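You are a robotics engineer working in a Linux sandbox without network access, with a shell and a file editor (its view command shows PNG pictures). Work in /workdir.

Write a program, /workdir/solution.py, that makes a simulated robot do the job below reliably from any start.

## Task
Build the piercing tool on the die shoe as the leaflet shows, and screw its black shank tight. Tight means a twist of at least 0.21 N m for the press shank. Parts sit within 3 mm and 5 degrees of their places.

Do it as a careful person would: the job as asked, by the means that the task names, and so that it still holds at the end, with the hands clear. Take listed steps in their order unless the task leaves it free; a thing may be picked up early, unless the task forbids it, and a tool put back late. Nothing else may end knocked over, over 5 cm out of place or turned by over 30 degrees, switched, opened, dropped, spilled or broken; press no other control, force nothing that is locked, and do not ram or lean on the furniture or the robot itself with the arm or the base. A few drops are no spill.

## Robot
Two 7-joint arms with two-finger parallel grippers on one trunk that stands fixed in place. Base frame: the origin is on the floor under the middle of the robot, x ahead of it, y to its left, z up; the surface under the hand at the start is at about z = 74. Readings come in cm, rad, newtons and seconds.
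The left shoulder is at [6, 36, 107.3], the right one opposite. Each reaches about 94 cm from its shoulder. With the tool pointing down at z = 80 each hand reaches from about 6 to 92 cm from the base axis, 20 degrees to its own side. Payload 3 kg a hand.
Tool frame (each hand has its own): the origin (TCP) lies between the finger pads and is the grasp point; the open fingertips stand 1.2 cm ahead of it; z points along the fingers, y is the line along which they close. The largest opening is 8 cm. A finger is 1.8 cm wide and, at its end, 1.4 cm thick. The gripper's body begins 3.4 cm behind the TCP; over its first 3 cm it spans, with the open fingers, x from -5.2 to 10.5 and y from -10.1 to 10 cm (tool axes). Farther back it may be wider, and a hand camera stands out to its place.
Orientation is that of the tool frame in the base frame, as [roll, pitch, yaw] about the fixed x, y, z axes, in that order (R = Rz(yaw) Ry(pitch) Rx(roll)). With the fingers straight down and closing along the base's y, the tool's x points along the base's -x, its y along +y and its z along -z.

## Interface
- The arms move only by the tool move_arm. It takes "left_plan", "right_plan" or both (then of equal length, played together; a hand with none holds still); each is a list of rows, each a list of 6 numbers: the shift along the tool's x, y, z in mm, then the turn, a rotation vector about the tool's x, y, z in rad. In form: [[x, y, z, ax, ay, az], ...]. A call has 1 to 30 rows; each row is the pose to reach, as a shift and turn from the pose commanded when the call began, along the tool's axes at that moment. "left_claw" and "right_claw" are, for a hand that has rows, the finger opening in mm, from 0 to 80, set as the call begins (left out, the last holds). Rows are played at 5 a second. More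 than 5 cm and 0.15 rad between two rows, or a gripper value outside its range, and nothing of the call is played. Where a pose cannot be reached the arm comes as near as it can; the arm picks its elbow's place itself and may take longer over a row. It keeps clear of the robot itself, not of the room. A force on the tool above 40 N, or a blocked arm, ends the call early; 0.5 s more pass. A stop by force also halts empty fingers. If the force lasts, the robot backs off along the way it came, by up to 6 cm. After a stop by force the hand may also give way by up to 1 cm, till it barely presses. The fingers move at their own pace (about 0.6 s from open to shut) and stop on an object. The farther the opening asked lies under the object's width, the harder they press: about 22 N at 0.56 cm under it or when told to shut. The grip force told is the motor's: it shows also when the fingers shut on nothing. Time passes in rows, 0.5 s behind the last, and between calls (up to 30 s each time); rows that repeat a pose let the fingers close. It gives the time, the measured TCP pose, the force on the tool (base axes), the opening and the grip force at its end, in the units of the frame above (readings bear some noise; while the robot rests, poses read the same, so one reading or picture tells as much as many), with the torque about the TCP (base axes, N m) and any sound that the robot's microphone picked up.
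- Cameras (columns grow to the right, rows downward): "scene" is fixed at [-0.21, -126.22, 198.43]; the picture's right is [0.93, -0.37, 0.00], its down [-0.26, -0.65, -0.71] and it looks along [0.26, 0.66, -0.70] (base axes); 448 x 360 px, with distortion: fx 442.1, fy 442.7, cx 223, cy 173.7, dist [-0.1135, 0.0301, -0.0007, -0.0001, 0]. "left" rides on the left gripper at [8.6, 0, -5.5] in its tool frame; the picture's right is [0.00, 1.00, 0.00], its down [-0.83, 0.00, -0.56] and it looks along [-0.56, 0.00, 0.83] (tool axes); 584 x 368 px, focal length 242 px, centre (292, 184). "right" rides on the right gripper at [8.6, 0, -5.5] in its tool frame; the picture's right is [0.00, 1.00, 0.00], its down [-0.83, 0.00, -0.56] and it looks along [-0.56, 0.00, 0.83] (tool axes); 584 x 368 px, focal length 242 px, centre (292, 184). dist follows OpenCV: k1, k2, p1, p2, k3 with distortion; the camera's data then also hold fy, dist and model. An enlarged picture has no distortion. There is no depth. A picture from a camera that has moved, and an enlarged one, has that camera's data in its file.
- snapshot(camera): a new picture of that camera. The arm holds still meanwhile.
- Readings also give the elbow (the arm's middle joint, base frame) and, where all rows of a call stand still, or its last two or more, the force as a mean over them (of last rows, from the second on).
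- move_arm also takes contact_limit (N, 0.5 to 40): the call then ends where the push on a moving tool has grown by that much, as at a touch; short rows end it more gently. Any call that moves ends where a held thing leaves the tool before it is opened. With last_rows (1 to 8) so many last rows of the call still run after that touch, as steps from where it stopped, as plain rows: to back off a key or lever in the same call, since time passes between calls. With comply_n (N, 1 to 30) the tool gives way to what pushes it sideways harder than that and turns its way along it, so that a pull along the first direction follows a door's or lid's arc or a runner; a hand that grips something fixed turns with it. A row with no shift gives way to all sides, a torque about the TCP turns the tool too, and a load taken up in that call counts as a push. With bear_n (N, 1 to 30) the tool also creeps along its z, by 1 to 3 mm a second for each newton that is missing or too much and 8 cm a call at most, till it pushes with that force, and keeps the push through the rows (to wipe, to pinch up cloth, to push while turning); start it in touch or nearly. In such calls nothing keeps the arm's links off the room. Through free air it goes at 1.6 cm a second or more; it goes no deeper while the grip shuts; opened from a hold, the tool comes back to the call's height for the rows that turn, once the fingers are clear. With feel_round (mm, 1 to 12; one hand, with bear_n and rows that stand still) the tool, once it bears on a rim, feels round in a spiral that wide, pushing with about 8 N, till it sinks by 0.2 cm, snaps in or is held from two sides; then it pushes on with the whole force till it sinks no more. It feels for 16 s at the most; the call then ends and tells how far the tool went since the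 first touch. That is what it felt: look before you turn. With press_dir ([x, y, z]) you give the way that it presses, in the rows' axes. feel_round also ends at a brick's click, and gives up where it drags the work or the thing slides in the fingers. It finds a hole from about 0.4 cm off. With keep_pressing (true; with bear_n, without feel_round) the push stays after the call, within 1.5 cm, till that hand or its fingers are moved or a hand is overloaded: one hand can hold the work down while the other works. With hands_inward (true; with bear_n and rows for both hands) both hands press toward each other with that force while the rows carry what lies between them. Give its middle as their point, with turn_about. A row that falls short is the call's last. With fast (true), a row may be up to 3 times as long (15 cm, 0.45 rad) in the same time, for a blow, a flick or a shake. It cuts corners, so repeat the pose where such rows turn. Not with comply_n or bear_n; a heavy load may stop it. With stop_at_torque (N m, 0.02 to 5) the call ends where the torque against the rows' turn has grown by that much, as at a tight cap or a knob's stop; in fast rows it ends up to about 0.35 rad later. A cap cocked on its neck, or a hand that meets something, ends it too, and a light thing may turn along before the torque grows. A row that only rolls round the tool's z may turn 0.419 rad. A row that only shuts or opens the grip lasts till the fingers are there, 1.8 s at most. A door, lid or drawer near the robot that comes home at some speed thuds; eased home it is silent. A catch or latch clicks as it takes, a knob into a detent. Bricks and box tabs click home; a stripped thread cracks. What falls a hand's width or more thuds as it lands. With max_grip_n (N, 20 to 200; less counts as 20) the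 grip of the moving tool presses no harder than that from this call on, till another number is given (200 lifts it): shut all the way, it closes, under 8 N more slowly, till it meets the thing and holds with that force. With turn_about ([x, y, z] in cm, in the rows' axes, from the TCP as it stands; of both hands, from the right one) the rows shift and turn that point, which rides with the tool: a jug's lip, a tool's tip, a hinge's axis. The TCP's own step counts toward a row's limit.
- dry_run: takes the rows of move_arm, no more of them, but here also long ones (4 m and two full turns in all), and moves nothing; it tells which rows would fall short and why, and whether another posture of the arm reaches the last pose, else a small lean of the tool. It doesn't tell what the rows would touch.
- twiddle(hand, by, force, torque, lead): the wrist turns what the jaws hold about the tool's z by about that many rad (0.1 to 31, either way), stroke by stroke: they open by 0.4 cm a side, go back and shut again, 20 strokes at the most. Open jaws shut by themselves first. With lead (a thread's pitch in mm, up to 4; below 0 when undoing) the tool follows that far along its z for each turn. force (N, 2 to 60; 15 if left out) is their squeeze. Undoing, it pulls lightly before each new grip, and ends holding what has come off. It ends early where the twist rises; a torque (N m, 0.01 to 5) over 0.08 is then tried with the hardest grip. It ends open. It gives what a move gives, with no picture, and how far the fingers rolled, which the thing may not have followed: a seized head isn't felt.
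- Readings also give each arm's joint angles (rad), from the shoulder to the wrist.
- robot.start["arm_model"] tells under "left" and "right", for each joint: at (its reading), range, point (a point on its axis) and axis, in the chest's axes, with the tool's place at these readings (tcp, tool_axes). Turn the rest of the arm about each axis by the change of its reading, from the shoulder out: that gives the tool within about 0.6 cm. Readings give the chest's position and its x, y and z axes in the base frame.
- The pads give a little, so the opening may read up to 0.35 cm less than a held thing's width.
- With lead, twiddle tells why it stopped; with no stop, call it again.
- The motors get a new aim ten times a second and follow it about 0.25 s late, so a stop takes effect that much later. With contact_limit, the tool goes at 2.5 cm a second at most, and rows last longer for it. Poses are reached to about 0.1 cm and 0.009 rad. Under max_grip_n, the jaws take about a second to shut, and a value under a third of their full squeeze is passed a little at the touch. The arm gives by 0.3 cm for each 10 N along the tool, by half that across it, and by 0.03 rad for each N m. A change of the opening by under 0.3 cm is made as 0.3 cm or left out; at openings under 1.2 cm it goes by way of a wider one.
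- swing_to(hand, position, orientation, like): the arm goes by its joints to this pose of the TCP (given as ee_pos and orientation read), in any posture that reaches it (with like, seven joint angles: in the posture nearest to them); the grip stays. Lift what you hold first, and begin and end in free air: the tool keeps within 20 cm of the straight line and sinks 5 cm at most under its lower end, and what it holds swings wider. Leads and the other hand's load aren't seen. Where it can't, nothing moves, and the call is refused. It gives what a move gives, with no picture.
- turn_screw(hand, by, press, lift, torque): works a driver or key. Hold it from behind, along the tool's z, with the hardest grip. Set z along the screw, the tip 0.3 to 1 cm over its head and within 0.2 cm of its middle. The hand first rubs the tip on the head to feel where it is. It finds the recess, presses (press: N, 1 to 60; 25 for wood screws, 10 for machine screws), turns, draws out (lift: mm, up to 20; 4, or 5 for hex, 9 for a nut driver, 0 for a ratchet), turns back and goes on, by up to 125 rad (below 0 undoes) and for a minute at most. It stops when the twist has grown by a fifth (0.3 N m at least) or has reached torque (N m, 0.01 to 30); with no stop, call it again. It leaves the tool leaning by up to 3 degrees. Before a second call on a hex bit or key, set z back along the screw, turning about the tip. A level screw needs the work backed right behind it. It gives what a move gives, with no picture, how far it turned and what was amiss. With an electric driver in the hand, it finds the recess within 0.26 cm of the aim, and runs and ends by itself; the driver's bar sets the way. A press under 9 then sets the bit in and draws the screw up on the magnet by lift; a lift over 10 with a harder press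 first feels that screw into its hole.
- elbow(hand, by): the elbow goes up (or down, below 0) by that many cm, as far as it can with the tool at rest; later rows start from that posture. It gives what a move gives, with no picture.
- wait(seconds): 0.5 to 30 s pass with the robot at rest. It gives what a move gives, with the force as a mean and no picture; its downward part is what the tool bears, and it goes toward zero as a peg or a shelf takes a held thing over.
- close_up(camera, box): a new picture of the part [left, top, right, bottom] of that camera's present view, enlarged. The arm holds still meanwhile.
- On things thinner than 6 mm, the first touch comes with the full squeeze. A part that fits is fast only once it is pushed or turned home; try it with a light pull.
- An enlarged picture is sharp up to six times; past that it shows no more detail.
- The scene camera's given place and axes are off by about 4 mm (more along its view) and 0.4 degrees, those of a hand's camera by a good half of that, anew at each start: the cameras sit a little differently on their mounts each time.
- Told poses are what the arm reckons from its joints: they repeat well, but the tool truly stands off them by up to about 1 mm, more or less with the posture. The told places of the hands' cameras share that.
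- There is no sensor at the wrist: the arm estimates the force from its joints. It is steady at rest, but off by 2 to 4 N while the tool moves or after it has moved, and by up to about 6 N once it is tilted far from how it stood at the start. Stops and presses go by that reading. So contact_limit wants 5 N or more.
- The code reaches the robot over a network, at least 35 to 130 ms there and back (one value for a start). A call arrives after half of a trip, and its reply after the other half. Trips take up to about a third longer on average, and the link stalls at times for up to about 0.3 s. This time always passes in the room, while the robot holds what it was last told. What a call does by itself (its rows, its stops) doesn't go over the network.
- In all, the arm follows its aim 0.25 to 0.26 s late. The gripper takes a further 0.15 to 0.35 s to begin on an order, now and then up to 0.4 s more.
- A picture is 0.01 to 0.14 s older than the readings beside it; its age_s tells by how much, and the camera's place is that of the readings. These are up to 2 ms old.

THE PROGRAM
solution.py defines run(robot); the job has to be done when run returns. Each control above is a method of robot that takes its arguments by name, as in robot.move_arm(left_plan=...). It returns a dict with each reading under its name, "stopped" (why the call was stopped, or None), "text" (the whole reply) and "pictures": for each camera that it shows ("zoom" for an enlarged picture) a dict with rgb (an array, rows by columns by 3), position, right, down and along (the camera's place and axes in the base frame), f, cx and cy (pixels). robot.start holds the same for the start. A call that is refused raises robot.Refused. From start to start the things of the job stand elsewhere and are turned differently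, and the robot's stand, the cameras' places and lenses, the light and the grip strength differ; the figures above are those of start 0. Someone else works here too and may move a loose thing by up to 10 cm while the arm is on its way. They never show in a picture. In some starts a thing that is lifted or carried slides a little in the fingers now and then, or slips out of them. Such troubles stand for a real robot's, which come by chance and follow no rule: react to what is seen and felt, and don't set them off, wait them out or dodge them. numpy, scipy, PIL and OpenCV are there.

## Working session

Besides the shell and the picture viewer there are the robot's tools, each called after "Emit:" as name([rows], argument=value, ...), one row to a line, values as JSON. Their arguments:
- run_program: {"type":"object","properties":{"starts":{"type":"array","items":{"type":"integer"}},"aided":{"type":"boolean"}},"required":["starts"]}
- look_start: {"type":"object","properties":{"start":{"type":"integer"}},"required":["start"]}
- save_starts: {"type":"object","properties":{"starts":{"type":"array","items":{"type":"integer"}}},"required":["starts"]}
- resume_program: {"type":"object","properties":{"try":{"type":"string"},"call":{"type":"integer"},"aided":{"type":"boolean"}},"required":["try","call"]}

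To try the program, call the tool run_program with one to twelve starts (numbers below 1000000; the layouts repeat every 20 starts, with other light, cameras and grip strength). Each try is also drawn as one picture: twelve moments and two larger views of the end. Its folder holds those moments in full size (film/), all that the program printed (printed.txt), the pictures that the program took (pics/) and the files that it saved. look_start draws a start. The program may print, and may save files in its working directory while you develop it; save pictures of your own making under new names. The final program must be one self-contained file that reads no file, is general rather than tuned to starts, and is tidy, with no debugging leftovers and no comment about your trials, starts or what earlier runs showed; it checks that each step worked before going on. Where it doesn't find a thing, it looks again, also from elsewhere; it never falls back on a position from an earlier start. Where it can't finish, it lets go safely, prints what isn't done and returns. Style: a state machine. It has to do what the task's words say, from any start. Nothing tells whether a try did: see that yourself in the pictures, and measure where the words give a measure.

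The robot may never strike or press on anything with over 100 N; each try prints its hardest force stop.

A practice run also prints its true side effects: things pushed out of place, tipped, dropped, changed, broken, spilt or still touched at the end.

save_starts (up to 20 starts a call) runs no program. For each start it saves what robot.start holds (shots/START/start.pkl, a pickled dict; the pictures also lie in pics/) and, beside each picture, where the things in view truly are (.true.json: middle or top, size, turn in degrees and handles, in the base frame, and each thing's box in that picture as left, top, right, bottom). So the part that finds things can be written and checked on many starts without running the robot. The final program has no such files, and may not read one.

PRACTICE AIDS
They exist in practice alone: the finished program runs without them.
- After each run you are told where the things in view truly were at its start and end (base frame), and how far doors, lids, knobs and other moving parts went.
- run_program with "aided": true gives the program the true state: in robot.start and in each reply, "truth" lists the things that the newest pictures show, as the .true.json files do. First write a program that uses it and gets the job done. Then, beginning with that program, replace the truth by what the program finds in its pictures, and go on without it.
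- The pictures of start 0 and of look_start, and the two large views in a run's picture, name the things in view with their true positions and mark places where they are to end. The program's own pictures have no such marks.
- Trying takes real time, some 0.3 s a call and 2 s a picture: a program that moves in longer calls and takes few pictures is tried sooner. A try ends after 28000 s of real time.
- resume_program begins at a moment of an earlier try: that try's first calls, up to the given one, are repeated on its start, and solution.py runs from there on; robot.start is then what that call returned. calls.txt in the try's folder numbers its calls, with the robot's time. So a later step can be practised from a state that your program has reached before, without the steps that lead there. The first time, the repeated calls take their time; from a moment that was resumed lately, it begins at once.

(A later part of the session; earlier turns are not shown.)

Emit:
run_program(starts=[130,131,132,133,134,135,136,137,138,139])

```text
start 130: the program ran to its end; ended at 900 s after 496 calls; force stops 0; side effects: none; picture: runs/052_start130/film.png
truly, at the start (base frame, cm): guide pillar middle [60.0, 27.9, 80.8], turned -86.0 degrees; die button middle [52.9, 19.6, 75.2], turned -91.0 degrees; bronze pillar collar middle [49.9, 11.3, 74.8], turned -168.0 degrees; red rubber spring middle [32.4, 9.7, 75.5], turned 147.0 degrees; piercing punch middle [58.9, 35.4, 77.1], turned 0.0 degrees; guide pillar middle [60.3, 23.1, 80.8], turned -86.0 degrees; die button middle [58.7, 4.0, 75.2], turned 70.0 degrees; bronze pillar collar middle [40.4, 29.7, 74.8], turned -32.0 degrees; red rubber spring middle [38.0, 19.8, 75.5], turned -141.0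 degrees; piercing punch middle [47.6, 26.3, 77.1], turned 6.0 degrees; yellow stripper plate middle [30.3, -6.1, 74.5], turned -88.0 degrees; punch plate middle [40.5, -29.3, 76.6], turned 145.0 degrees; blue top plate middle [65.3, -35.4, 74.6], turned -180.0 degrees; press shank middle [37.3, -10.1, 75.4], turned -36.0 degrees; leaflet middle [81.0, -3.9, 87.3], turned -97.0 degrees; die shoe middle [47.0, -5.0, 75.4], turned -90.0 degrees
truly, at the end (base frame, cm): guide pillar middle [47.0, -12.0, 80.8], turned -31.0 degrees; die button middle [47.1, -2.2, 76.8], turned -90.0 degrees; bronze pillar collar middle [47.0, 2.0, 77.6], turned -46.0 degrees; red rubber spring middle [47.1, 2.0, 80.9], turned -124.0 degrees; piercing punch middle [47.1, -2.2, 81.7], turned -32.0 degrees; guide pillar middle [47.1, 2.0, 80.8], turned -30.0 degrees; die button middle [47.0, -7.8, 76.8], turned 39.0 degrees; bronze pillar collar middle [47.0, -12.0, 77.6], turned 27.0 degrees; piercing punch middle [47.0, -7.8, 81.7], turned -10.0 degrees; yellow stripper plate middle [47.0, -5.0, 78.9], turned -90.0 degrees; punch plate middle [47.0, -5.0, 85.0], turned 89.0 degrees; blue top plate middle [47.0, -5.0, 85.5], turned -91.0 degrees; press shank middle [47.0, -5.0, 88.1], turned -62.0 degrees

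start 131: the program ran to its end; ended at 831 s after 433 calls; force stops 0; side effects: none; picture: runs/052_start131/film.png
truly, at the start (base frame, cm): guide pillar middle [57.3, 19.9, 80.8], turned -93.0 degrees; die button middle [33.0, -13.5, 75.2], turned -107.0 degrees; bronze pillar collar middle [54.5, -15.4, 74.8], turned 19.0 degrees; red rubber spring middle [49.3, 32.5, 75.5], turned 112.0 degrees; piercing punch middle [48.8, 15.3, 77.1], turned -155.0 degrees; guide pillar middle [57.0, 15.1, 80.8], turned -93.0 degrees; die button middle [35.5, 2.8, 75.2], turned -66.0 degrees; bronze pillar collar middle [38.7, 32.5, 74.8], turned 3.0 degrees; red rubber spring middle [35.1, 24.2, 75.5], turned -169.0 degrees; piercing punch middle [41.1, 3.3, 77.1], turned 50.0 degrees; yellow stripper plate middle [31.0, -28.9, 74.5], turned 98.0 degrees; punch plate middle [39.4, -39.8, 76.6], turned -87.0 degrees; blue top plate middle [53.0, -47.8, 74.6], turned 125.0 degrees; press shank middle [46.9, -30.9, 75.4], turned 54.0 degrees; pillar block middle [56.9, 12.7, 75.7], turned -93.0 degrees; leaflet middle [75.3, -22.8, 87.3], turned -83.0 degrees
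truly, at the end (base frame, cm): guide pillar middle [42.1, -8.0, 80.8], turned -30.0 degrees; bronze pillar collar middle [42.0, -8.0, 77.6], turned -27.0 degrees; red rubber spring middle [42.1, -7.9, 80.9], turned 157.0 degrees; piercing punch middle [42.1, -12.1, 81.7], turned -172.0 degrees; guide pillar middle [41.9, -21.9, 80.8], turned -48.0 degrees; bronze pillar collar middle [42.0, -22.0, 77.6], turned -121.0 degrees; red rubber spring middle [41.9, -22.0, 80.9], turned 82.0 degrees; yellow stripper plate middle [42.0, -14.9, 78.9], turned 89.0 degrees; punch plate middle [42.0, -14.9, 85.0], turned -91.0 degrees; blue top plate middle [42.0, -14.9, 85.5], turned -92.0 degrees; press shank middle [42.0, -14.9, 88.1], turned -34.0 degrees

start 132: the program ran to its end; ended at 952 s after 468 calls; force stops 0; side effects: none; picture: runs/052_start132/film.png
truly, at the start (base frame, cm): guide pillar middle [53.8, 16.9, 80.8], turned -92.0 degrees; die button middle [42.5, 18.3, 75.2], turned 73.0 degrees; bronze pillar collar middle [26.0, -18.0, 74.8], turned 173.0 degrees; red rubber spring middle [42.3, 2.3, 75.5], turned 162.0 degrees; piercing punch middle [60.2, 20.5, 77.1], turned -156.0 degrees; guide pillar middle [53.7, 12.1, 80.8], turned -92.0 degrees; die button middle [35.4, 2.7, 75.2], turned -93.0 degrees; bronze pillar collar middle [27.0, -1.2, 74.8], turned 10.0 degrees; red rubber spring middle [32.9, 13.9, 75.5], turned 60.0 degrees; piercing punch middle [49.2, 22.8, 77.1], turned -54.0 degrees; yellow stripper plate middle [40.6, -35.4, 74.5], turned -176.0 degrees; punch plate middle [56.7, -49.4, 76.6], turned 161.0 degrees; blue top plate middle [54.7, -14.7, 74.6], turned 75.0 degrees; press shank middle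 [27.1, -24.1, 75.4], turned -97.0 degrees; leaflet middle [74.5, -20.7, 87.3], turned -82.0 degrees; pillar block middle [53.6, 9.7, 75.7], turned -92.0 degrees
truly, at the end (base frame, cm): guide pillar middle [41.9, -22.0, 80.8], turned 149.0 degrees; die button middle [42.1, -17.8, 76.8], turned 88.0 degrees; bronze pillar collar middle [42.0, -22.0, 77.6], turned -100.0 degrees; red rubber spring middle [41.9, -22.0, 80.9], turned 41.0 degrees; piercing punch middle [42.0, -17.8, 81.7], turned -173.0 degrees; guide pillar middle [42.1, -8.0, 80.8], turned 179.0 degrees; die button middle [42.0, -12.2, 76.8], turned 132.0 degrees; red rubber spring middle [42.1, -8.0, 80.9], turned -45.0 degrees; piercing punch middle [42.1, -12.2, 81.7], turned -71.0 degrees; yellow stripper plate middle [42.0, -15.0, 78.9], turned -91.0 degrees; punch plate middle [42.0, -15.0, 85.0], turned -91.0 degrees; blue top plate middle [42.1, -15.0, 85.5], turned 88.0 degrees; press shank middle [42.0, -15.0, 88.1], turned -37.0 degrees

start 133: the program ran to its end; ended at 821 s after 463 calls; force stops 0; side effects: none; picture: runs/052_start133/film.png
truly, at the start (base frame, cm): guide pillar middle [70.5, 22.2, 80.8], turned -98.0 degrees; die button middle [44.7, 28.4, 75.2], turned -89.0 degrees; bronze pillar collar middle [70.2, -0.5, 74.8], turned -35.0 degrees; red rubber spring middle [42.0, 8.2, 75.5], turned -110.0 degrees; piercing punch middle [60.4, 4.2, 77.1], turned 136.0 degrees; guide pillar middle [69.8, 17.5, 80.8], turned -98.0 degrees; die button middle [51.7, 14.8, 75.2], turned 78.0 degrees; bronze pillar collar middle [44.9, 0.2, 74.8], turned -118.0 degrees; red rubber spring middle [48.6, 20.9, 75.5], turned 63.0 degrees; piercing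 punch middle [73.9, -17.1, 77.1], turned -79.0 degrees; yellow stripper plate middle [43.8, -41.6, 74.5], turned 58.0 degrees; punch plate middle [54.0, -35.0, 76.6], turned -90.0 degrees; blue top plate middle [70.2, -37.6, 74.6], turned 169.0 degrees; press shank middle [44.1, -22.4, 75.4], turned 41.0 degrees; pillar block middle [69.5, 15.1, 75.7], turned -98.0 degrees; die shoe middle [57.0, -10.0, 75.4], turned -90.0 degrees
truly, at the end (base frame, cm): guide pillar middle [57.1, -3.0, 80.8], turned -31.0 degrees; bronze pillar collar middle [57.0, -17.0, 77.6], turned -140.0 degrees; red rubber spring middle [56.9, -17.0, 80.9], turned 141.0 degrees; piercing punch middle [56.9, -12.8, 81.7], turned 89.0 degrees; guide pillar middle [56.9, -17.0, 80.8], turned -31.0 degrees; die button middle [57.0, -12.8, 76.8], turned 108.0 degrees; red rubber spring middle [57.0, -3.0, 80.9], turned 122.0 degrees; piercing punch middle [57.0, -7.2, 81.7], turned -66.0 degrees; yellow stripper plate middle [57.0, -10.0, 78.9], turned 89.0 degrees; punch plate middle [57.0, -10.0, 85.0], turned -91.0 degrees; blue top plate middle [56.9, -10.0, 85.5], turned -91.0 degrees; press shank middle [57.0, -10.0, 88.1], turned -128.0 degrees

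start 134: the program ran to its end; ended at 819 s after 454 calls; force stops 0; side effects: none; picture: runs/052_start134/film.png
truly, at the start (base frame, cm): guide pillar middle [65.6, 30.5, 80.8], turned -84.0 degrees; die button middle [56.0, 14.7, 75.2], turned -42.0 degrees; bronze pillar collar middle [43.4, -4.6, 74.8], turned -176.0 degrees; red rubber spring middle [41.4, 30.0, 75.5], turned 12.0 degrees; piercing punch middle [41.1, 12.1, 77.1], turned 165.0 degrees; guide pillar middle [66.1, 25.7, 80.8], turned -84.0 degrees; die button middle [37.2, -2.3, 75.2], turned -6.0 degrees; bronze pillar collar middle [61.1, 1.1, 74.8], turned -8.0 degrees; red rubber spring middle [51.6, 23.8, 75.5], turned 81.0 degrees; piercing punch middle [61.0, -14.9, 77.1], turned -155.0 degrees; yellow stripper plate middle [36.7, -30.2, 74.5], turned 95.0 degrees; punch plate middle [45.9, -29.9, 76.6], turned 89.0 degrees; blue top plate middle [64.4, -28.9, 74.6], turned 83.0 degrees; press shank middle [69.8, -13.6, 75.4], turned 68.0 degrees; leaflet middle [85.2, -4.0, 87.3], turned -87.0 degrees; die shoe middle [52.0, -5.0, 75.4], turned -90.0 degrees
truly, at the end (base frame, cm): guide pillar middle [52.1, 2.0, 80.8], turned -29.0 degrees; die button middle [52.0, -2.2, 76.8], turned -89.0 degrees; bronze pillar collar middle [52.0, -12.0, 77.6], turned -176.0 degrees; red rubber spring middle [52.1, 2.0, 80.9], turned 75.0 degrees; guide pillar middle [51.9, -12.0, 80.8], turned -28.0 degrees; bronze pillar collar middle [52.1, 2.0, 77.6], turned 158.0 degrees; red rubber spring middle [51.9, -12.0, 80.9], turned 140.0 degrees; piercing punch middle [52.1, -2.2, 81.7], turned -96.0 degrees; yellow stripper plate middle [52.0, -5.0, 78.9],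 turned 89.0 degrees; punch plate middle [52.0, -5.0, 85.0], turned 89.0 degrees; blue top plate middle [52.0, -5.1, 85.5], turned 89.0 degrees; press shank middle [52.0, -5.0, 88.1], turned -94.0 degrees

start 135: the program ran to its end; ended at 756 s after 424 calls; force stops 0; side effects: none; picture: runs/052_start135/film.png
truly, at the start (base frame, cm): guide pillar middle [44.9, 37.7, 80.8], turned -87.0 degrees; die button middle [32.0, 5.8, 75.2], turned 177.0 degrees; bronze pillar collar middle [52.0, -4.1, 74.8], turned -3.0 degrees; red rubber spring middle [29.4, -0.9, 75.5], turned -95.0 degrees; piercing punch middle [66.5, 37.9, 77.1], turned 88.0 degrees; guide pillar middle [45.1, 32.9, 80.8], turned -87.0 degrees; die button middle [28.5, 26.4, 75.2], turned 141.0 degrees; bronze pillar collar middle [52.1, 12.1, 74.8], turned 64.0 degrees; red rubber spring middle [43.3, 14.3, 75.5], turned -100.0 degrees; piercing punch middle [37.3, 18.6, 77.1], turned 127.0 degrees; yellow stripper plate middle [31.7, -16.8, 74.5], turned 97.0 degrees; punch plate middle [39.0, -25.0, 76.6], turned -90.0 degrees; blue top plate middle [57.4, -18.0, 74.6], turned -85.0 degrees; press shank middle [45.7, -16.3, 75.4], turned 118.0 degrees; leaflet middle [76.3, -1.9, 87.3], turned -96.0 degrees; pillar block middle [45.3, 30.5, 75.7], turned -87.0 degrees
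truly, at the end (base frame, cm): guide pillar middle [41.9, -7.0, 80.8], turned -48.0 degrees; bronze pillar collar middle [42.0, -7.0, 77.6], turned -33.0 degrees; red rubber spring middle [42.1, 7.0, 80.9], turned 44.0 degrees; piercing punch middle [42.1, 2.8, 81.7], turned 56.0 degrees; guide pillar middle [42.1, 7.0, 80.8], turned -29.0 degrees; bronze pillar collar middle [42.0, 7.0, 77.6], turned 78.0 degrees; red rubber spring middle [41.9, -7.0, 80.9], turned -24.0 degrees; yellow stripper plate middle [42.0, 0.0, 78.9], turned 89.0 degrees; punch plate middle [42.0, 0.0, 85.0], turned -91.0 degrees; blue top plate middle [42.0, 0.0, 85.5], turned -91.0 degrees; press shank middle [42.0, 0.0, 88.1], turned 67.0 degrees

start 136: the program ran to its end; ended at 924 s after 477 calls; force stops 0; side effects: none; picture: runs/052_start136/film.png
truly, at the start (base frame, cm): guide pillar middle [50.6, 15.2, 80.8], turned -90.0 degrees; die button middle [40.7, 17.1, 75.2], turned -95.0 degrees; bronze pillar collar middle [29.3, -21.6, 74.8], turned -17.0 degrees; red rubber spring middle [27.4, -9.0, 75.5], turned -155.0 degrees; piercing punch middle [66.1, 21.6, 77.1], turned 73.0 degrees; guide pillar middle [50.6, 10.4, 80.8], turned -90.0 degrees; die button middle [39.0, 6.6, 75.2], turned 54.0 degrees; bronze pillar collar middle [36.7, -0.5, 74.8], turned 47.0 degrees; red rubber spring middle [39.7, 33.0, 75.5], turned -1.0 degrees; piercing punch middle [27.6, 19.8, 77.1], turned 125.0 degrees; yellow stripper plate middle [32.2, -41.6, 74.5], turned 78.0 degrees; punch plate middle [55.0, -14.3, 76.6], turned -72.0 degrees; blue top plate middle [40.6, -38.0, 74.6], turned -93.0 degrees; press shank middle [46.7, -31.2, 75.4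], turned -91.0 degrees; die shoe middle [42.0, -15.0, 75.4], turned -90.0 degrees; leaflet middle [74.3, -12.4, 87.3], turned -92.0 degrees
truly, at the end (base frame, cm): guide pillar middle [41.9, -22.0, 80.8], turned -30.0 degrees; red rubber spring middle [42.1, -7.9, 80.9], turned 110.0 degrees; piercing punch middle [42.0, -17.8, 81.7], turned 27.0 degrees; guide pillar middle [42.1, -8.0, 80.8], turned -15.0 degrees; bronze pillar collar middle [42.0, -22.0, 77.6], turned 77.0 degrees; red rubber spring middle [41.9, -22.0, 80.9], turned 28.0 degrees; piercing punch middle [42.1, -12.2, 81.7], turned 78.0 degrees; yellow stripper plate middle [42.0, -15.0, 78.9], turned 89.0 degrees; punch plate middle [42.0, -15.0, 85.0], turned -91.0 degrees; blue top plate middle [42.0, -15.0, 85.5], turned -92.0 degrees; press shank middle [42.0, -15.0, 88.1], turned 171.0 degrees

start 137: the program ran to its end; ended at 855 s after 445 calls; force stops 0; side effects: none; picture: runs/052_start137/film.png
truly, at the start (base frame, cm): guide pillar middle [55.7, 28.2, 80.8], turned -90.0 degrees; die button middle [36.5, -20.1, 75.2], turned -63.0 degrees; bronze pillar collar middle [27.5, 33.2, 74.8], turned -38.0 degrees; red rubber spring middle [27.4, 8.1, 75.5], turned -61.0 degrees; piercing punch middle [31.5, 24.3, 77.1], turned 9.0 degrees; guide pillar middle [55.8, 23.4, 80.8], turned -90.0 degrees; die button middle [28.8, -17.8, 75.2], turned -40.0 degrees; bronze pillar collar middle [37.3, 36.5, 74.8], turned 123.0 degrees; red rubber spring middle [30.2, 15.5, 75.5], turned -53.0 degrees; piercing punch middle [36.5, 19.5, 77.1], turned -90.0 degrees; yellow stripper plate middle [29.9, -33.8, 74.5], turned -87.0 degrees; punch plate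 middle [38.4, -34.9, 76.6], turned -101.0 degrees; blue top plate middle [49.9, -32.8, 74.6], turned -73.0 degrees; press shank middle [33.8, -8.4, 75.4], turned -34.0 degrees; leaflet middle [67.6, -16.9, 87.3], turned -89.0 degrees; die shoe middle [42.0, -5.0, 75.4], turned -90.0 degrees
truly, at the end (base frame, cm): guide pillar middle [42.1, 2.0, 80.8], turned -30.0 degrees; red rubber spring middle [41.9, -12.0, 80.9], turned 43.0 degrees; guide pillar middle [42.0, -12.0, 80.8], turned -28.0 degrees; yellow stripper plate middle [42.0, -5.0, 78.9], turned -90.0 degrees; punch plate middle [42.0, -5.0, 85.0], turned -90.0 degrees; blue top plate middle [42.1, -5.0, 85.5], turned -90.0 degrees; press shank middle [42.0, -5.0, 88.1], turned 102.0 degrees

start 138: the program ran to its end; ended at 788 s after 448 calls; force stops 0; side effects: none; picture: runs/052_start138/film.png
truly, at the start (base frame, cm): guide pillar middle [57.2, 31.9, 80.8], turned -91.0 degrees; bronze pillar collar middle [54.2, -1.9, 74.8], turned 117.0 degrees; red rubber spring middle [41.8, 24.6, 75.5], turned -169.0 degrees; guide pillar middle [57.1, 27.1, 80.8], turned -91.0 degrees; die button middle [33.3, -3.2, 75.2], turned -149.0 degrees; bronze pillar collar middle [26.4, -7.8, 74.8], turned -6.0 degrees; red rubber spring middle [41.5, 30.8, 75.5], turned 142.0 degrees; piercing punch middle [33.6, -9.7, 77.1], turned 28.0 degrees; yellow stripper plate middle [27.4, -27.1, 74.5], turned 86.0 degrees; punch plate middle [39.3, -33.1, 76.6], turned 99.0 degrees; blue top plate middle [50.2, -42.0, 74.6], turned 86.0 degrees; press shank middle [54.9, -20.8, 75.4], turned -119.0 degrees; pillar block middle [57.0, 24.7, 75.7], turned -91.0 degrees; leaflet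 middle [71.0, -10.9, 87.3], turned -91.0 degrees; die shoe middle [42.0, -5.0, 75.4], turned -90.0 degrees
truly, at the end (base frame, cm): guide pillar middle [41.9, -12.0, 80.8], turned -16.0 degrees; bronze pillar collar middle [42.0, -12.0, 77.6], turned 116.0 degrees; red rubber spring middle [42.1, 2.0, 80.9], turned -121.0 degrees; guide pillar middle [42.1, 2.0, 80.8], turned -30.0 degrees; red rubber spring middle [41.9, -12.1, 80.9], turned -137.0 degrees; yellow stripper plate middle [42.0, -5.0, 78.9], turned 89.0 degrees; punch plate middle [42.0, -5.1, 85.0], turned 89.0 degrees; blue top plate middle [42.0, -5.1, 85.5], turned 89.0 degrees; press shank middle [42.0, -5.1, 88.1], turned -106.0 degrees

start 139: the program ran to its end; ended at 825 s after 439 calls; force stops 0; side effects: none; picture: runs/052_start139/film.png
truly, at the start (base frame, cm): guide pillar middle [56.5, 33.5, 80.8], turned -92.0 degrees; die button middle [27.1, -4.2, 75.2], turned 113.0 degrees; bronze pillar collar middle [64.9, 44.0, 74.8], turned 34.0 degrees; red rubber spring middle [37.3, 12.0, 75.5], turned -120.0 degrees; piercing punch middle [51.8, 18.8, 77.1], turned -116.0 degrees; guide pillar middle [56.4, 28.7, 80.8], turned -92.0 degrees; die button middle [41.3, 31.4, 75.2], turned 99.0 degrees; bronze pillar collar middle [46.3, 15.7, 74.8], turned -109.0 degrees; red rubber spring middle [69.3, 29.6, 75.5], turned -92.0 degrees; piercing punch middle [37.9, 47.0, 77.1], turned 81.0 degrees; yellow stripper plate middle [32.7, -19.4, 74.5], turned 99.0 degrees; punch plate middle [49.6, -34.6, 76.6], turned -93.0 degrees; blue top plate middle [60.7, -18.8, 74.6], turned -80.0 degrees; press shank middle [60.6, 9.1, 75.4], turned -131.0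 degrees; leaflet middle [81.4, 3.6, 87.3], turned -98.0 degrees; die shoe middle [47.0, 0.0, 75.4], turned -90.0 degrees
truly, at the end (base frame, cm): guide pillar middle [46.9, -7.0, 80.8], turned -46.0 degrees; bronze pillar collar middle [47.0, 7.0, 77.6], turned 95.0 degrees; red rubber spring middle [46.9, -7.0, 80.9], turned -61.0 degrees; piercing punch middle [47.1, 2.8, 81.7], turned -133.0 degrees; guide pillar middle [47.1, 7.0, 80.8], turned -30.0 degrees; die button middle [47.0, -2.9, 76.8], turned 121.0 degrees; bronze pillar collar middle [47.0, -7.0, 77.6], turned -5.0 degrees; red rubber spring middle [47.1, 7.0, 80.9], turned -46.0 degrees; piercing punch middle [46.9, -2.8, 81.7], turned 34.0 degrees; yellow stripper plate middle [47.0, 0.0, 78.9], turned 89.0 degrees; punch plate middle [47.0, 0.0, 85.0], turned -92.0 degrees; blue top plate middle [47.0, -0.1, 85.5], turned -92.0 degrees; press shank middle [47.0, 0.0, 88.1], turned -35.0 degrees
```

```bash
cd /workdir && for s in 130 131 132 133 134 135 136 137 138 139; do echo "== $s"; cat runs/052_start$s/printed.txt; grep -c . runs/052_start$s/calls.txt; grep -i twiddle runs/052_start$s/calls.txt | cut -c1-260; done; ls runs/052_start137
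```

```text
== 130
496
489 830.5 s twiddle
490 879.4 s twiddle
491 892.2 s twiddle
== 131
433
425 756.0 s twiddle
426 804.4 s twiddle
427 818.7 s twiddle
== 132
468
461 882.2 s twiddle
462 930.0 s twiddle
463 944.5 s twiddle
== 133
463
456 752.2 s twiddle
457 801.2 s twiddle
458 813.9 s twiddle
== 134
454
446 751.8 s twiddle
447 797.8 s twiddle
448 809.3 s twiddle
== 135
424
416 697.4 s twiddle
417 733.3 s twiddle
418 746.0 s twiddle
== 136
477
469 857.1 s twiddle
470 900.4 s twiddle
471 913.3 s twiddle
== 137
445
437 798.2 s twiddle
438 832.4 s twiddle
439 844.2 s twiddle
== 138
448
441 720.3 s twiddle
442 768.4 s twiddle
443 780.5 s twiddle
== 139
439
432 757.7 s twiddle
433 805.4 s twiddle
434 817.5 s twiddle
calls.txt
film
film.png
pics
printed.txt
solution.py
```

View /workdir/runs/052_start137/film.png

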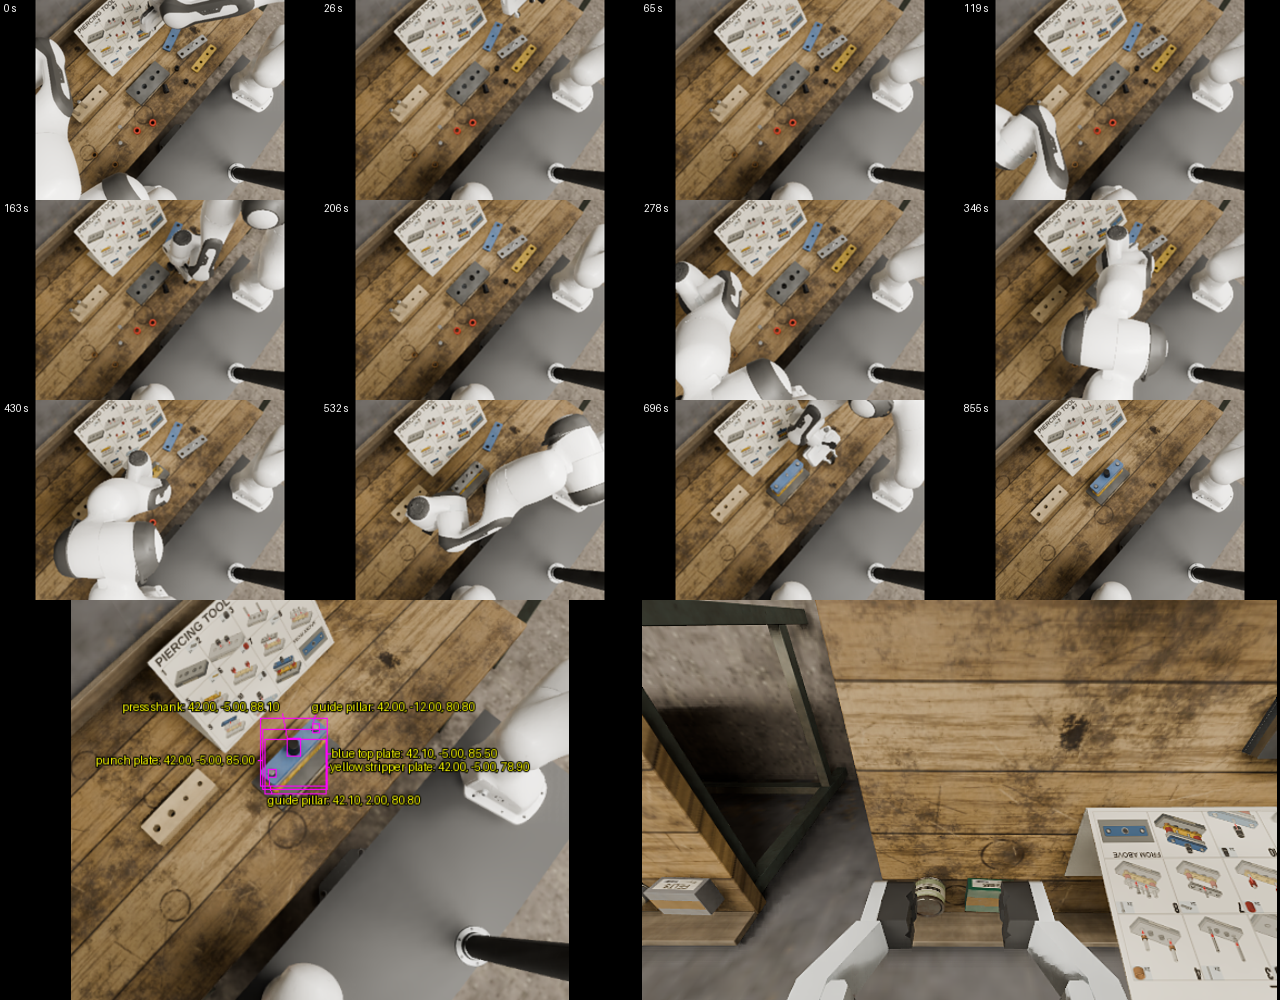

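```bash
cd /workdir && sed -n 1180,1560p solution.py
```

```text
    def lift(self, points, things, margin):
        """The least lift that takes these points well clear of the things, and a margin over the table."""
        lift = self.top + margin - points[:, 2].min()
        while (gap := self.gaps(points + lift * Z, things).min()) < 1.8:
            lift += max(0.6, 1.8 - gap)
        return lift

    def effort(self, hand, pose):
        """How awkward a pose is for an arm: more where its forearm might touch something, infinite where it would."""
        if self.gaps(hand.forearm_skin(pose), self.things).min() < 0.8:
            return np.inf
        return hand.strain(pose) + 2.5 * (self.gaps(hand.forearm_skin(pose, hand.SWIVELS), self.things).min() < 0.8)

    def free_grasps(self, part, things, ways=grasps):
        """The grasps for which there is room, each with its cost."""
        free = []
        for grasp in ways(part):
            grasp.cost += self.crowding(grasp.pose, grasp.opening, things)
            if grasp.aim == SEAT and not part.kind.round:
                home = self.seat(part.kind, 0) @ grasp.tool
                if self.lowest_clear(home, part.kind, self.finished_tool(part.kind))[2, 3] > home[2, 3] + 0.35:
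                    grasp.aim = MOVE
            grasp.cost += 3 * (grasp.aim == MOVE and not part.lying)
            if grasp.cost < np.inf:
                free.append(grasp)
        return free

    def awkwardness(self, part, things):
        """The cost of the best plain grasp among these things."""
        return min([grasp.cost for grasp in self.free_grasps(part, things) if not grasp.skew] + [np.inf])

    def will_be_hemmed_in(self, part):
        """Whether the growing tool would leave no room to take this part when its turn comes."""
        fixed = [thing for thing in self.things if not thing.kind.seats]
        return self.awkwardness(part, fixed + self.finished_tool(part.kind)) > self.awkwardness(part, fixed) + 2

    def way_out(self, touch):
        """The shift by which a part is best dragged to where it can be gripped, or None."""
        part, others = touch.part, self.besides(touch.part)
        points = np.r_[apply(part.pose, part.kind.shape.surface), apply(touch.pose, gripper_skin(touch.opening))]
        least = np.minimum([thing.distance(points).min() - 0.1 for thing in others], 0.5)
        options = []
        for angle in np.arange(12) * np.pi / 6:
            for length in range(1, 10):
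                shift = length * turn(angle) @ X
                moved = Thing(part.kind, shifted(part.pose, shift))
                if (np.array([thing.distance(points + shift).min() for thing in others]) < least).any():
                    break
                if length % 3 == 0 and self.supported(moved) and box_distance(moved.middle[:2], *self.area) < 1:
                    options.append((self.awkwardness(moved, others) + 0.1 * length, shift))
        cost, shift = min(options, key=lambda option: option[0], default=(np.inf, None))
        return shift if cost < np.inf else None

    def spots(self, part, lying):
        """Poses in which the part could rest on a clear piece of the table, each with a cost."""
        others = self.besides(part) + self.finished_tool()
        low, high = self.area + np.array([(0, -ASIDE), (0, ASIDE)])
        places = lattice(np.arange(low[0], high[0], 3.0), np.arange(low[1], high[1], 3.0), [self.top])
        for yaw in np.arange(16) * np.pi / 8:
            pose = part.kind.resting((0, 0, 0), yaw, part.kind.postures[-1 if lying else 0])
            points = places[:, None] + Thing(part.kind, pose).outline[::5]
            room = np.min([thing.distance(points).min(1) for thing in others], axis=0)
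            inside = -box_distance(points[..., :2], *self.area).max(1)
            costs = 0.15 * np.maximum(0, 13 - room) + 0.3 * np.clip(5 - inside, 0, 8)
            costs += 0.01 * norm(places - part.middle, axis=1)
            for index in np.flatnonzero((room > 2) & (box_distance(points[..., :2], low, high).max(1) < -1)):
                yield costs[index], shifted(pose, places[index])


# ------------------------------------------------------------------------------------- the job

TIGHT, TWIST = 0.23, 0.3    # N m: what counts as tight, and what is aimed at; the task asks for 0.21
THREAD_PITCH = 1.5          # mm


class Setback(Exception):
    """A step did not work out; the job goes on after a fresh look."""


class Job:
    """A state machine: each state is a method that returns the next one."""

    MOST_SETBACKS, MOST_TRIES = 12, 30      # in one step of the leaflet

    def __init__(self, robot):
        self.robot = robot
        self.hands = [Hand(robot, "left"), Hand(robot, "right")]
        self.hand = self.hands[0]       # the hand at work; the other one is parked
        self.bench = Bench()
        self.steps = list(STEPS)
        self.grasp = None       # how the part being worked on is taken
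        self.grip = None        # its pose in the tool frame, while it is held
        self.spin = 0.0         # the turn about its own axis with which it goes in
        self.shots = []         # the latest wide pictures, each with its hand
        self.doubts = []        # the finds in them that want a closer look
        self.inspected = []     # the places that have had one since, in vain
        self.barren = []        # and those that had one in vain before
        self.searches = 0       # how often the whole table has been searched for what lacks now
        self.lost = None        # the part that went missing, where it was last known to be
        self.cleared = []       # the parts that have been moved away from the shoe beforehand
        self.setbacks = []      # what has gone wrong in the present step
        self.tried = []         # the hands and poses with which its parts have been taken and put down

    def run(self):
        state = self.survey
        while state:
            state = self.step(state)

    def step(self, state):
        ending = state in (self.give_up, self.finish)
        if len(self.setbacks) > self.MOST_SETBACKS and not ending:
            return self.give_up
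        try:
            return state()
        except (Setback, self.robot.Refused, ValueError) as setback:      # the last from a fit that breaks down
            self.setbacks.append(str(setback))
            return None if ending else self.recover

    @property
    def part(self):
        return self.grasp and self.grasp.part

    @property
    def others(self):
        return self.bench.besides(self.part)

    # ---- getting about

    def route(self, goal):
        """Straight up, across as low as the things on the way allow, and straight down to the goal."""
        hand = self.hand
        skin, things, margin, stride = gripper_skin(round(hand.opening))[::2], self.bench.things, 8.0, 4.0
        if self.grip is not None:
            skin, things = np.r_[skin, apply(self.grip, self.part.kind.shape.surface)], self.others
            margin, stride = 2.5, 3.0
        stops = [hand.aim, raised_to(goal, hand.aim[2, 3])]
        if norm((stops[1] - stops[0])[:2, 3]) > 12:     # the long way is made well out from the robot
            stops[1:1] = [shifted(pose, max(0, 36 - pose[0, 3]) * X) for pose in stops]
        path = [hand.aim] + hand.between(stops[1:], stride)
        bulks = [np.r_[apply(pose, skin), hand.forearm_skin(pose, hand.SWIVELS)] for pose in path]
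        heights = np.array([pose[2, 3] + self.bench.lift(bulk, things, margin) for pose, bulk in zip(path, bulks)])
        heights[[0, -1]] = np.maximum(heights[[0, -1]], (hand.aim[2, 3], goal[2, 3]))
        apart = abs(np.subtract.outer(np.arange(len(path)), np.arange(len(path))))
        heights = (heights - 2.5 * np.maximum(0, apart - 1)).max(1)
        return [raised_to(pose, height) for pose, height in zip(path, heights)] + [goal]

    def go(self, *poses, **options):
        arrived = self.hand.move(*poses, **options)
        if self.grip is not None and not self.holding():
            raise Setback(f"the {self.part.kind.name} slipped out")
        if not arrived:
            raise Setback("the arm was stopped on its way")

    def travel(self, goal):
        self.go(*self.route(goal), settle=1)

    def reaches(self, *poses):
        """Whether the hand gets through these poses, and could then go a little lower and lean a little more."""
        beyond = tool_pose(poses[-1][:3, 3] - Z, *tool_angles(poses[-1]) * (1, 1.1, 1))
        return self.hand.reaches([*self.route(poses[0]), *poses[1:], beyond])

    def park(self, hand):
        hand.park(self.bench.top + 30)

    def rise(self, height, **options):
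        """Goes straight up, if the TCP is less high than that over the table."""
        aim = self.hand.aim
        return self.hand.move(raised_to(aim, max(aim[2, 3], self.bench.top + height)), **options)

    def use(self, hand):
        if hand is not self.hand:
            self.park(self.hand)
        self.hand = hand
        if hand.shoe is not None:
            correction = hand.shoe @ inverse(self.bench.shoe.pose)
            for thing in self.bench.things:
                thing.pose = correction @ thing.pose
            self.bench.top = hand.shoe[2, 3]

    # ---- looking

    def shoot_from(self, x, y, pitch, height, target=None):
        """A picture from a camera at that place: of the table, the fingers cut off, or of the target's points."""
        hand = self.hand
        leaning = tool_pose((0, 0, 0), 0, pitch)
        station = shifted(leaning, (x, y, self.bench.top + height) - apply(leaning, hand.mount[:3, 3]))
        if not hand.move(station, settle=2):
            self.park(hand)
            hand.move(station, settle=2)
        return hand, hand.picture((110, 20, 474, 250) if target is None else hand.box_round(target, 4.5))

    def look_round(self, point, target=None):
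        """Pictures from three sides of a point, by the hand on its side, from farther off the higher it is."""
        self.use(max(self.hands, key=lambda hand: hand.sign * point[1] + 8 * (hand is self.hand)))
        self.rise(26)
        self.hand.set_fingers(8)
        extra = np.clip(0.5 * (point[2] - self.bench.top - 3), 0, 6)
        x = np.clip(point[0] - 4 + 0.7 * extra, 36, self.bench.shoe.pose[0, 3] + 6)
        return [self.shoot_from(x + dx, point[1] + self.hand.sign * dy, pitch, 34 + extra, target)
                for dx, dy, pitch in ((-4, -9, 0.35), (5, 0, 0.42), (-4, 9, 0.3))]

    def sweep(self):
        """Pictures of the whole table, from other places after each setback."""
        shots = []
        aside, height = (0, 6, -6)[len(self.setbacks) % 3], (40, 36)[len(self.setbacks) % 2]
        stations = [(33, 0.42), (44, 0.25), (53, 0.08)]
        for hand in sorted(self.hands, key=lambda hand: hand is not self.hand):
            self.use(hand)
            self.rise(30)
            shots += [self.shoot_from(x, hand.sign * 36 + aside, pitch, height) for x, pitch in stations]
            shots += [self.shoot_from(x, hand.sign * 12 + aside, pitch, height) for x, pitch in stations[::-1]]
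        return shots

    @staticmethod
    def views_of(shots):
        return [hand.view_of(picture) for hand, picture in shots]

    def survey(self):
        for hand in self.hands:
            self.park(hand)
            hand.shoe = None
        self.bench = Bench()
        self.shots = self.sweep()
        for hands in (self.hands, self.hands[:1], self.hands[1:]):      # the two cameras do not agree yet
            self.bench.take_stock(self.views_of(shot for shot in self.shots if shot[0] in hands), [SHOE])
            if self.bench.all_of(SHOE):
                return self.calibrate
        raise Setback("the die shoe was not found")

    def calibrate(self):
        """Each hand looks at the shoe's holes from several sides, to learn where its camera truly sits."""
        for hand in sorted(self.hands, key=lambda hand: hand is not self.hand):
            self.use(hand)
            shoe, stations = self.bench.shoe.pose, []
            holes = [apply(shoe, np.array([(x, 0, 2.8) for x in pair])) for pair in zip(PUNCH_X, PILLAR_X)]
            for yaw, pitch, height in ((0, 0.55, 18), (-1.6, 0, 17), (0, 0, 12), (1.1, 0, 17), (0, -0.2, 17)):
                pose = tool_pose(shoe[:3, 3] + height * Z, hand.bearing(shoe) + hand.sign * yaw, pitch)
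                hand.move(pose, settle=3)
                stations.append((hand.pose, [hand.picture(hand.box_round(pair, 2.0)) for pair in holes]))
            if not hand.calibrate(stations, shoe):
                raise Setback("the die shoe could not be measured")
            self.bench.shoe.pose, self.bench.top = hand.shoe, hand.shoe[2, 3]
        return self.find_parts

    def find_parts(self):
        bench, views = self.bench, self.views_of(self.shots)
        self.barren, self.inspected = self.barren + self.inspected, []
        self.doubts = sorted(bench.take_stock(views),
                             key=lambda thing: sum(norm(thing.middle - place) < 2.5 for place in self.barren))
        if self.lost and self.lost.kind in bench.lacking():
            supports = bench.all_of(SHOE) + bench.all_of(BLOCK)
            self.doubts[2:2] = filter(None, (bench.leaning_on(support, self.lost.kind, views) for support in supports))
            self.doubts.insert(1, self.lost)
        return self.inspect

    def inspect(self):
        """Looks closely at the likeliest place of a thing that still lacks."""
        bench = self.bench
        if not bench.lacking():
            self.searches = 0
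            return self.next_step
        doubts = [thing for thing in self.doubts if thing.kind in bench.lacking() and not bench.taken(thing)
                  and all(norm(thing.middle - place) > 2.5 for place in self.inspected)]
        if not doubts or len(self.inspected) >= 4 + 2 * len(bench.lacking()) + len(self.setbacks):
            return self.search
        place, outline = doubts[0].middle, doubts[0].outline
        below = outline - (outline[:, 2].min() - bench.top) * Z
        views = self.views_of(self.look_round(place, np.r_[outline, below]))
        if not bench.identify(views, place, min(48, 12 + 20 * self.searches)):
            self.inspected.append(place)
        return self.inspect

    def search(self):
        self.setbacks.append(f"the {self.bench.lacking()[0].name} was not found")
        self.shots = self.sweep()
        self.searches += 1
        return self.find_parts

    def look_at(self, thing):
        """Close views of a thing from where the hand is."""
        if thing.kind.round:
            return [self.hand.look(thing.outline, 1.2)]
        along = thing.kind.shape.creases[0, :, 0]
        return [self.hand.look(thing.outline[side * along > -1], 0.8) for side in (-1, 1)]

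    def measure(self, thing, reach):
        """Looks closely at a loose thing and updates its pose."""
        sighting = Sighting(thing, self.look_at(thing), self.bench.besides(thing))
        turns = thing.lying or not thing.kind.round
        sighting.search([X, Y], reach, Z, turns * reach / thing.kind.shape.extent)
        lean = 0.05 if thing.askew else 0.02 if thing.kind is PILLAR else 0.002
        sighting.refine([0.3, 0.3, 0.03, lean, lean, 0.05 * turns])
        if sighting.score < SEEN:
            raise Setback(f"the {thing.kind.name} is not where it was")
        thing.pose = sighting.pose

    def holding(self):
        return self.grip is not None and -0.8 < self.hand.opening - self.grasp.width < 0.5

    def measure_grip(self):
        """Looks at how the part sits between the fingers; False if it cannot be made out."""
        hand, kind = self.hand, self.part.kind
        squash = np.diag([1, min(1, (hand.opening + 0.1) / self.grasp.width) if kind is SPRING else 1, 1, 1])

        def fit(view, pose, reach, swing):
            across, closing, along = view.tool[:3, :3].T
            sighting = Sighting(Thing(kind, pose), [view]).search([across, along], reach, closing, swing)
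            return sighting.refine([0.2, 0.03, 0.2, 0.005, 0.05, 0.005], view.tool)

        fits = []
        for reach, swing in ((0.8, 0.1), (2.4, 0.6)):
            view = hand.look(Thing(kind, hand.pose @ self.grip).outline, reach + 0.2)
            rough = fit(view, view.tool @ squash @ self.grip, reach, swing).pose
            sight = (rough[:3, 3] - view.eye) / norm(rough[:3, 3] - view.eye)
            for depth in (0, -0.3, 0.3, -0.6, 0.6):
                sighting = fit(view, shifted(rough, depth * sight), 0.15, 0.02)
                fits.append((sighting.score, inverse(view.tool @ squash) @ sighting.pose))
            score, grip = max(fits, key=lambda entry: entry[0])
            if score > SURE:
                break
        if score > SEEN:
            self.grip = grip
        return score > SEEN

    # ---- picking

    def next_step(self):
        if not self.steps:
            return self.finish
        if self.bench.area is None:
            places = np.array([thing.middle[:2] for thing in self.bench.things if thing.kind is not LEAFLET])
            self.bench.area = places.min(0), places.max(0)
        kind = self.steps[0][0]
        if len(self.tried) >= self.MOST_TRIES:
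            self.setbacks.append(f"the {kind.name} could not be got into a good grip")
            return self.give_up
        parts = [part for part in self.bench.all_of(kind) if part.loose]
        for step in self.steps[:len(parts)]:
            for part in parts:
                if norm((part.middle - self.bench.seat(*step)[:3, 3])[:2]) < 0.6 and not part.lying:
                    self.steps.sort(key=lambda other: other != step)
                    self.grasp = Grasp(part, SEAT, tool_pose(kind.grip * Z))
                    return self.resume
        if self.steps[0] == (PILLAR, PILLAR_X[0]):
            for part in self.bench.things:
                if part.loose and part.kind is not PILLAR and part not in self.cleared:
                    if self.bench.will_be_hemmed_in(part) and self.choose([part], MOVE):
                        self.cleared.append(part)
                        return self.approach
        if self.choose(parts) or self.choose(self.in_the_way(parts[0]), MOVE) or self.choose(parts, DRAG):
            return self.approach
        raise Setback(f"there is no way to take the {kind.name}")

    def resume(self):
        """Goes on with a part that was found in or over its seat."""
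        part, seat = self.part, self.seat()
        self.use(min(self.hands, key=lambda hand: hand.strain(tool_pose(seat[:3, 3]))))
        if self.engaged(part.pose):
            return self.press
        if part.kind is SHANK:
            return self.screw
        if part.pose[2, 3] < seat[2, 3] + 0.5 and len(self.setbacks) < 3:
            self.hand.set_fingers(8)
            self.travel(tool_pose(np.r_[seat[:2, 3], self.bench.top + 21], (0.8, -0.8)[len(self.setbacks) % 2]))
            return self.check
        if self.choose([part]):
            return self.approach
        raise Setback(f"there is no way to take the {part.kind.name}")

    def in_the_way(self, part):
        """The loose things without which there would be room to take this part."""
        return [thing for thing in self.bench.besides(part) if thing.loose and 0.3 < thing.distance(part.foot) < 14
                and self.bench.free_grasps(part, self.bench.besides(part, thing))]

    def choose(self, parts, aim=None):
        """Settles on a hand and a grasp for one of these parts; False if there is none."""
        options = []
        for part in parts:
            for grasp in self.bench.free_grasps(part, self.bench.besides(part), touches if aim == DRAG else grasps):
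                if aim and grasp.aim == SEAT:
                    grasp.aim = aim
```

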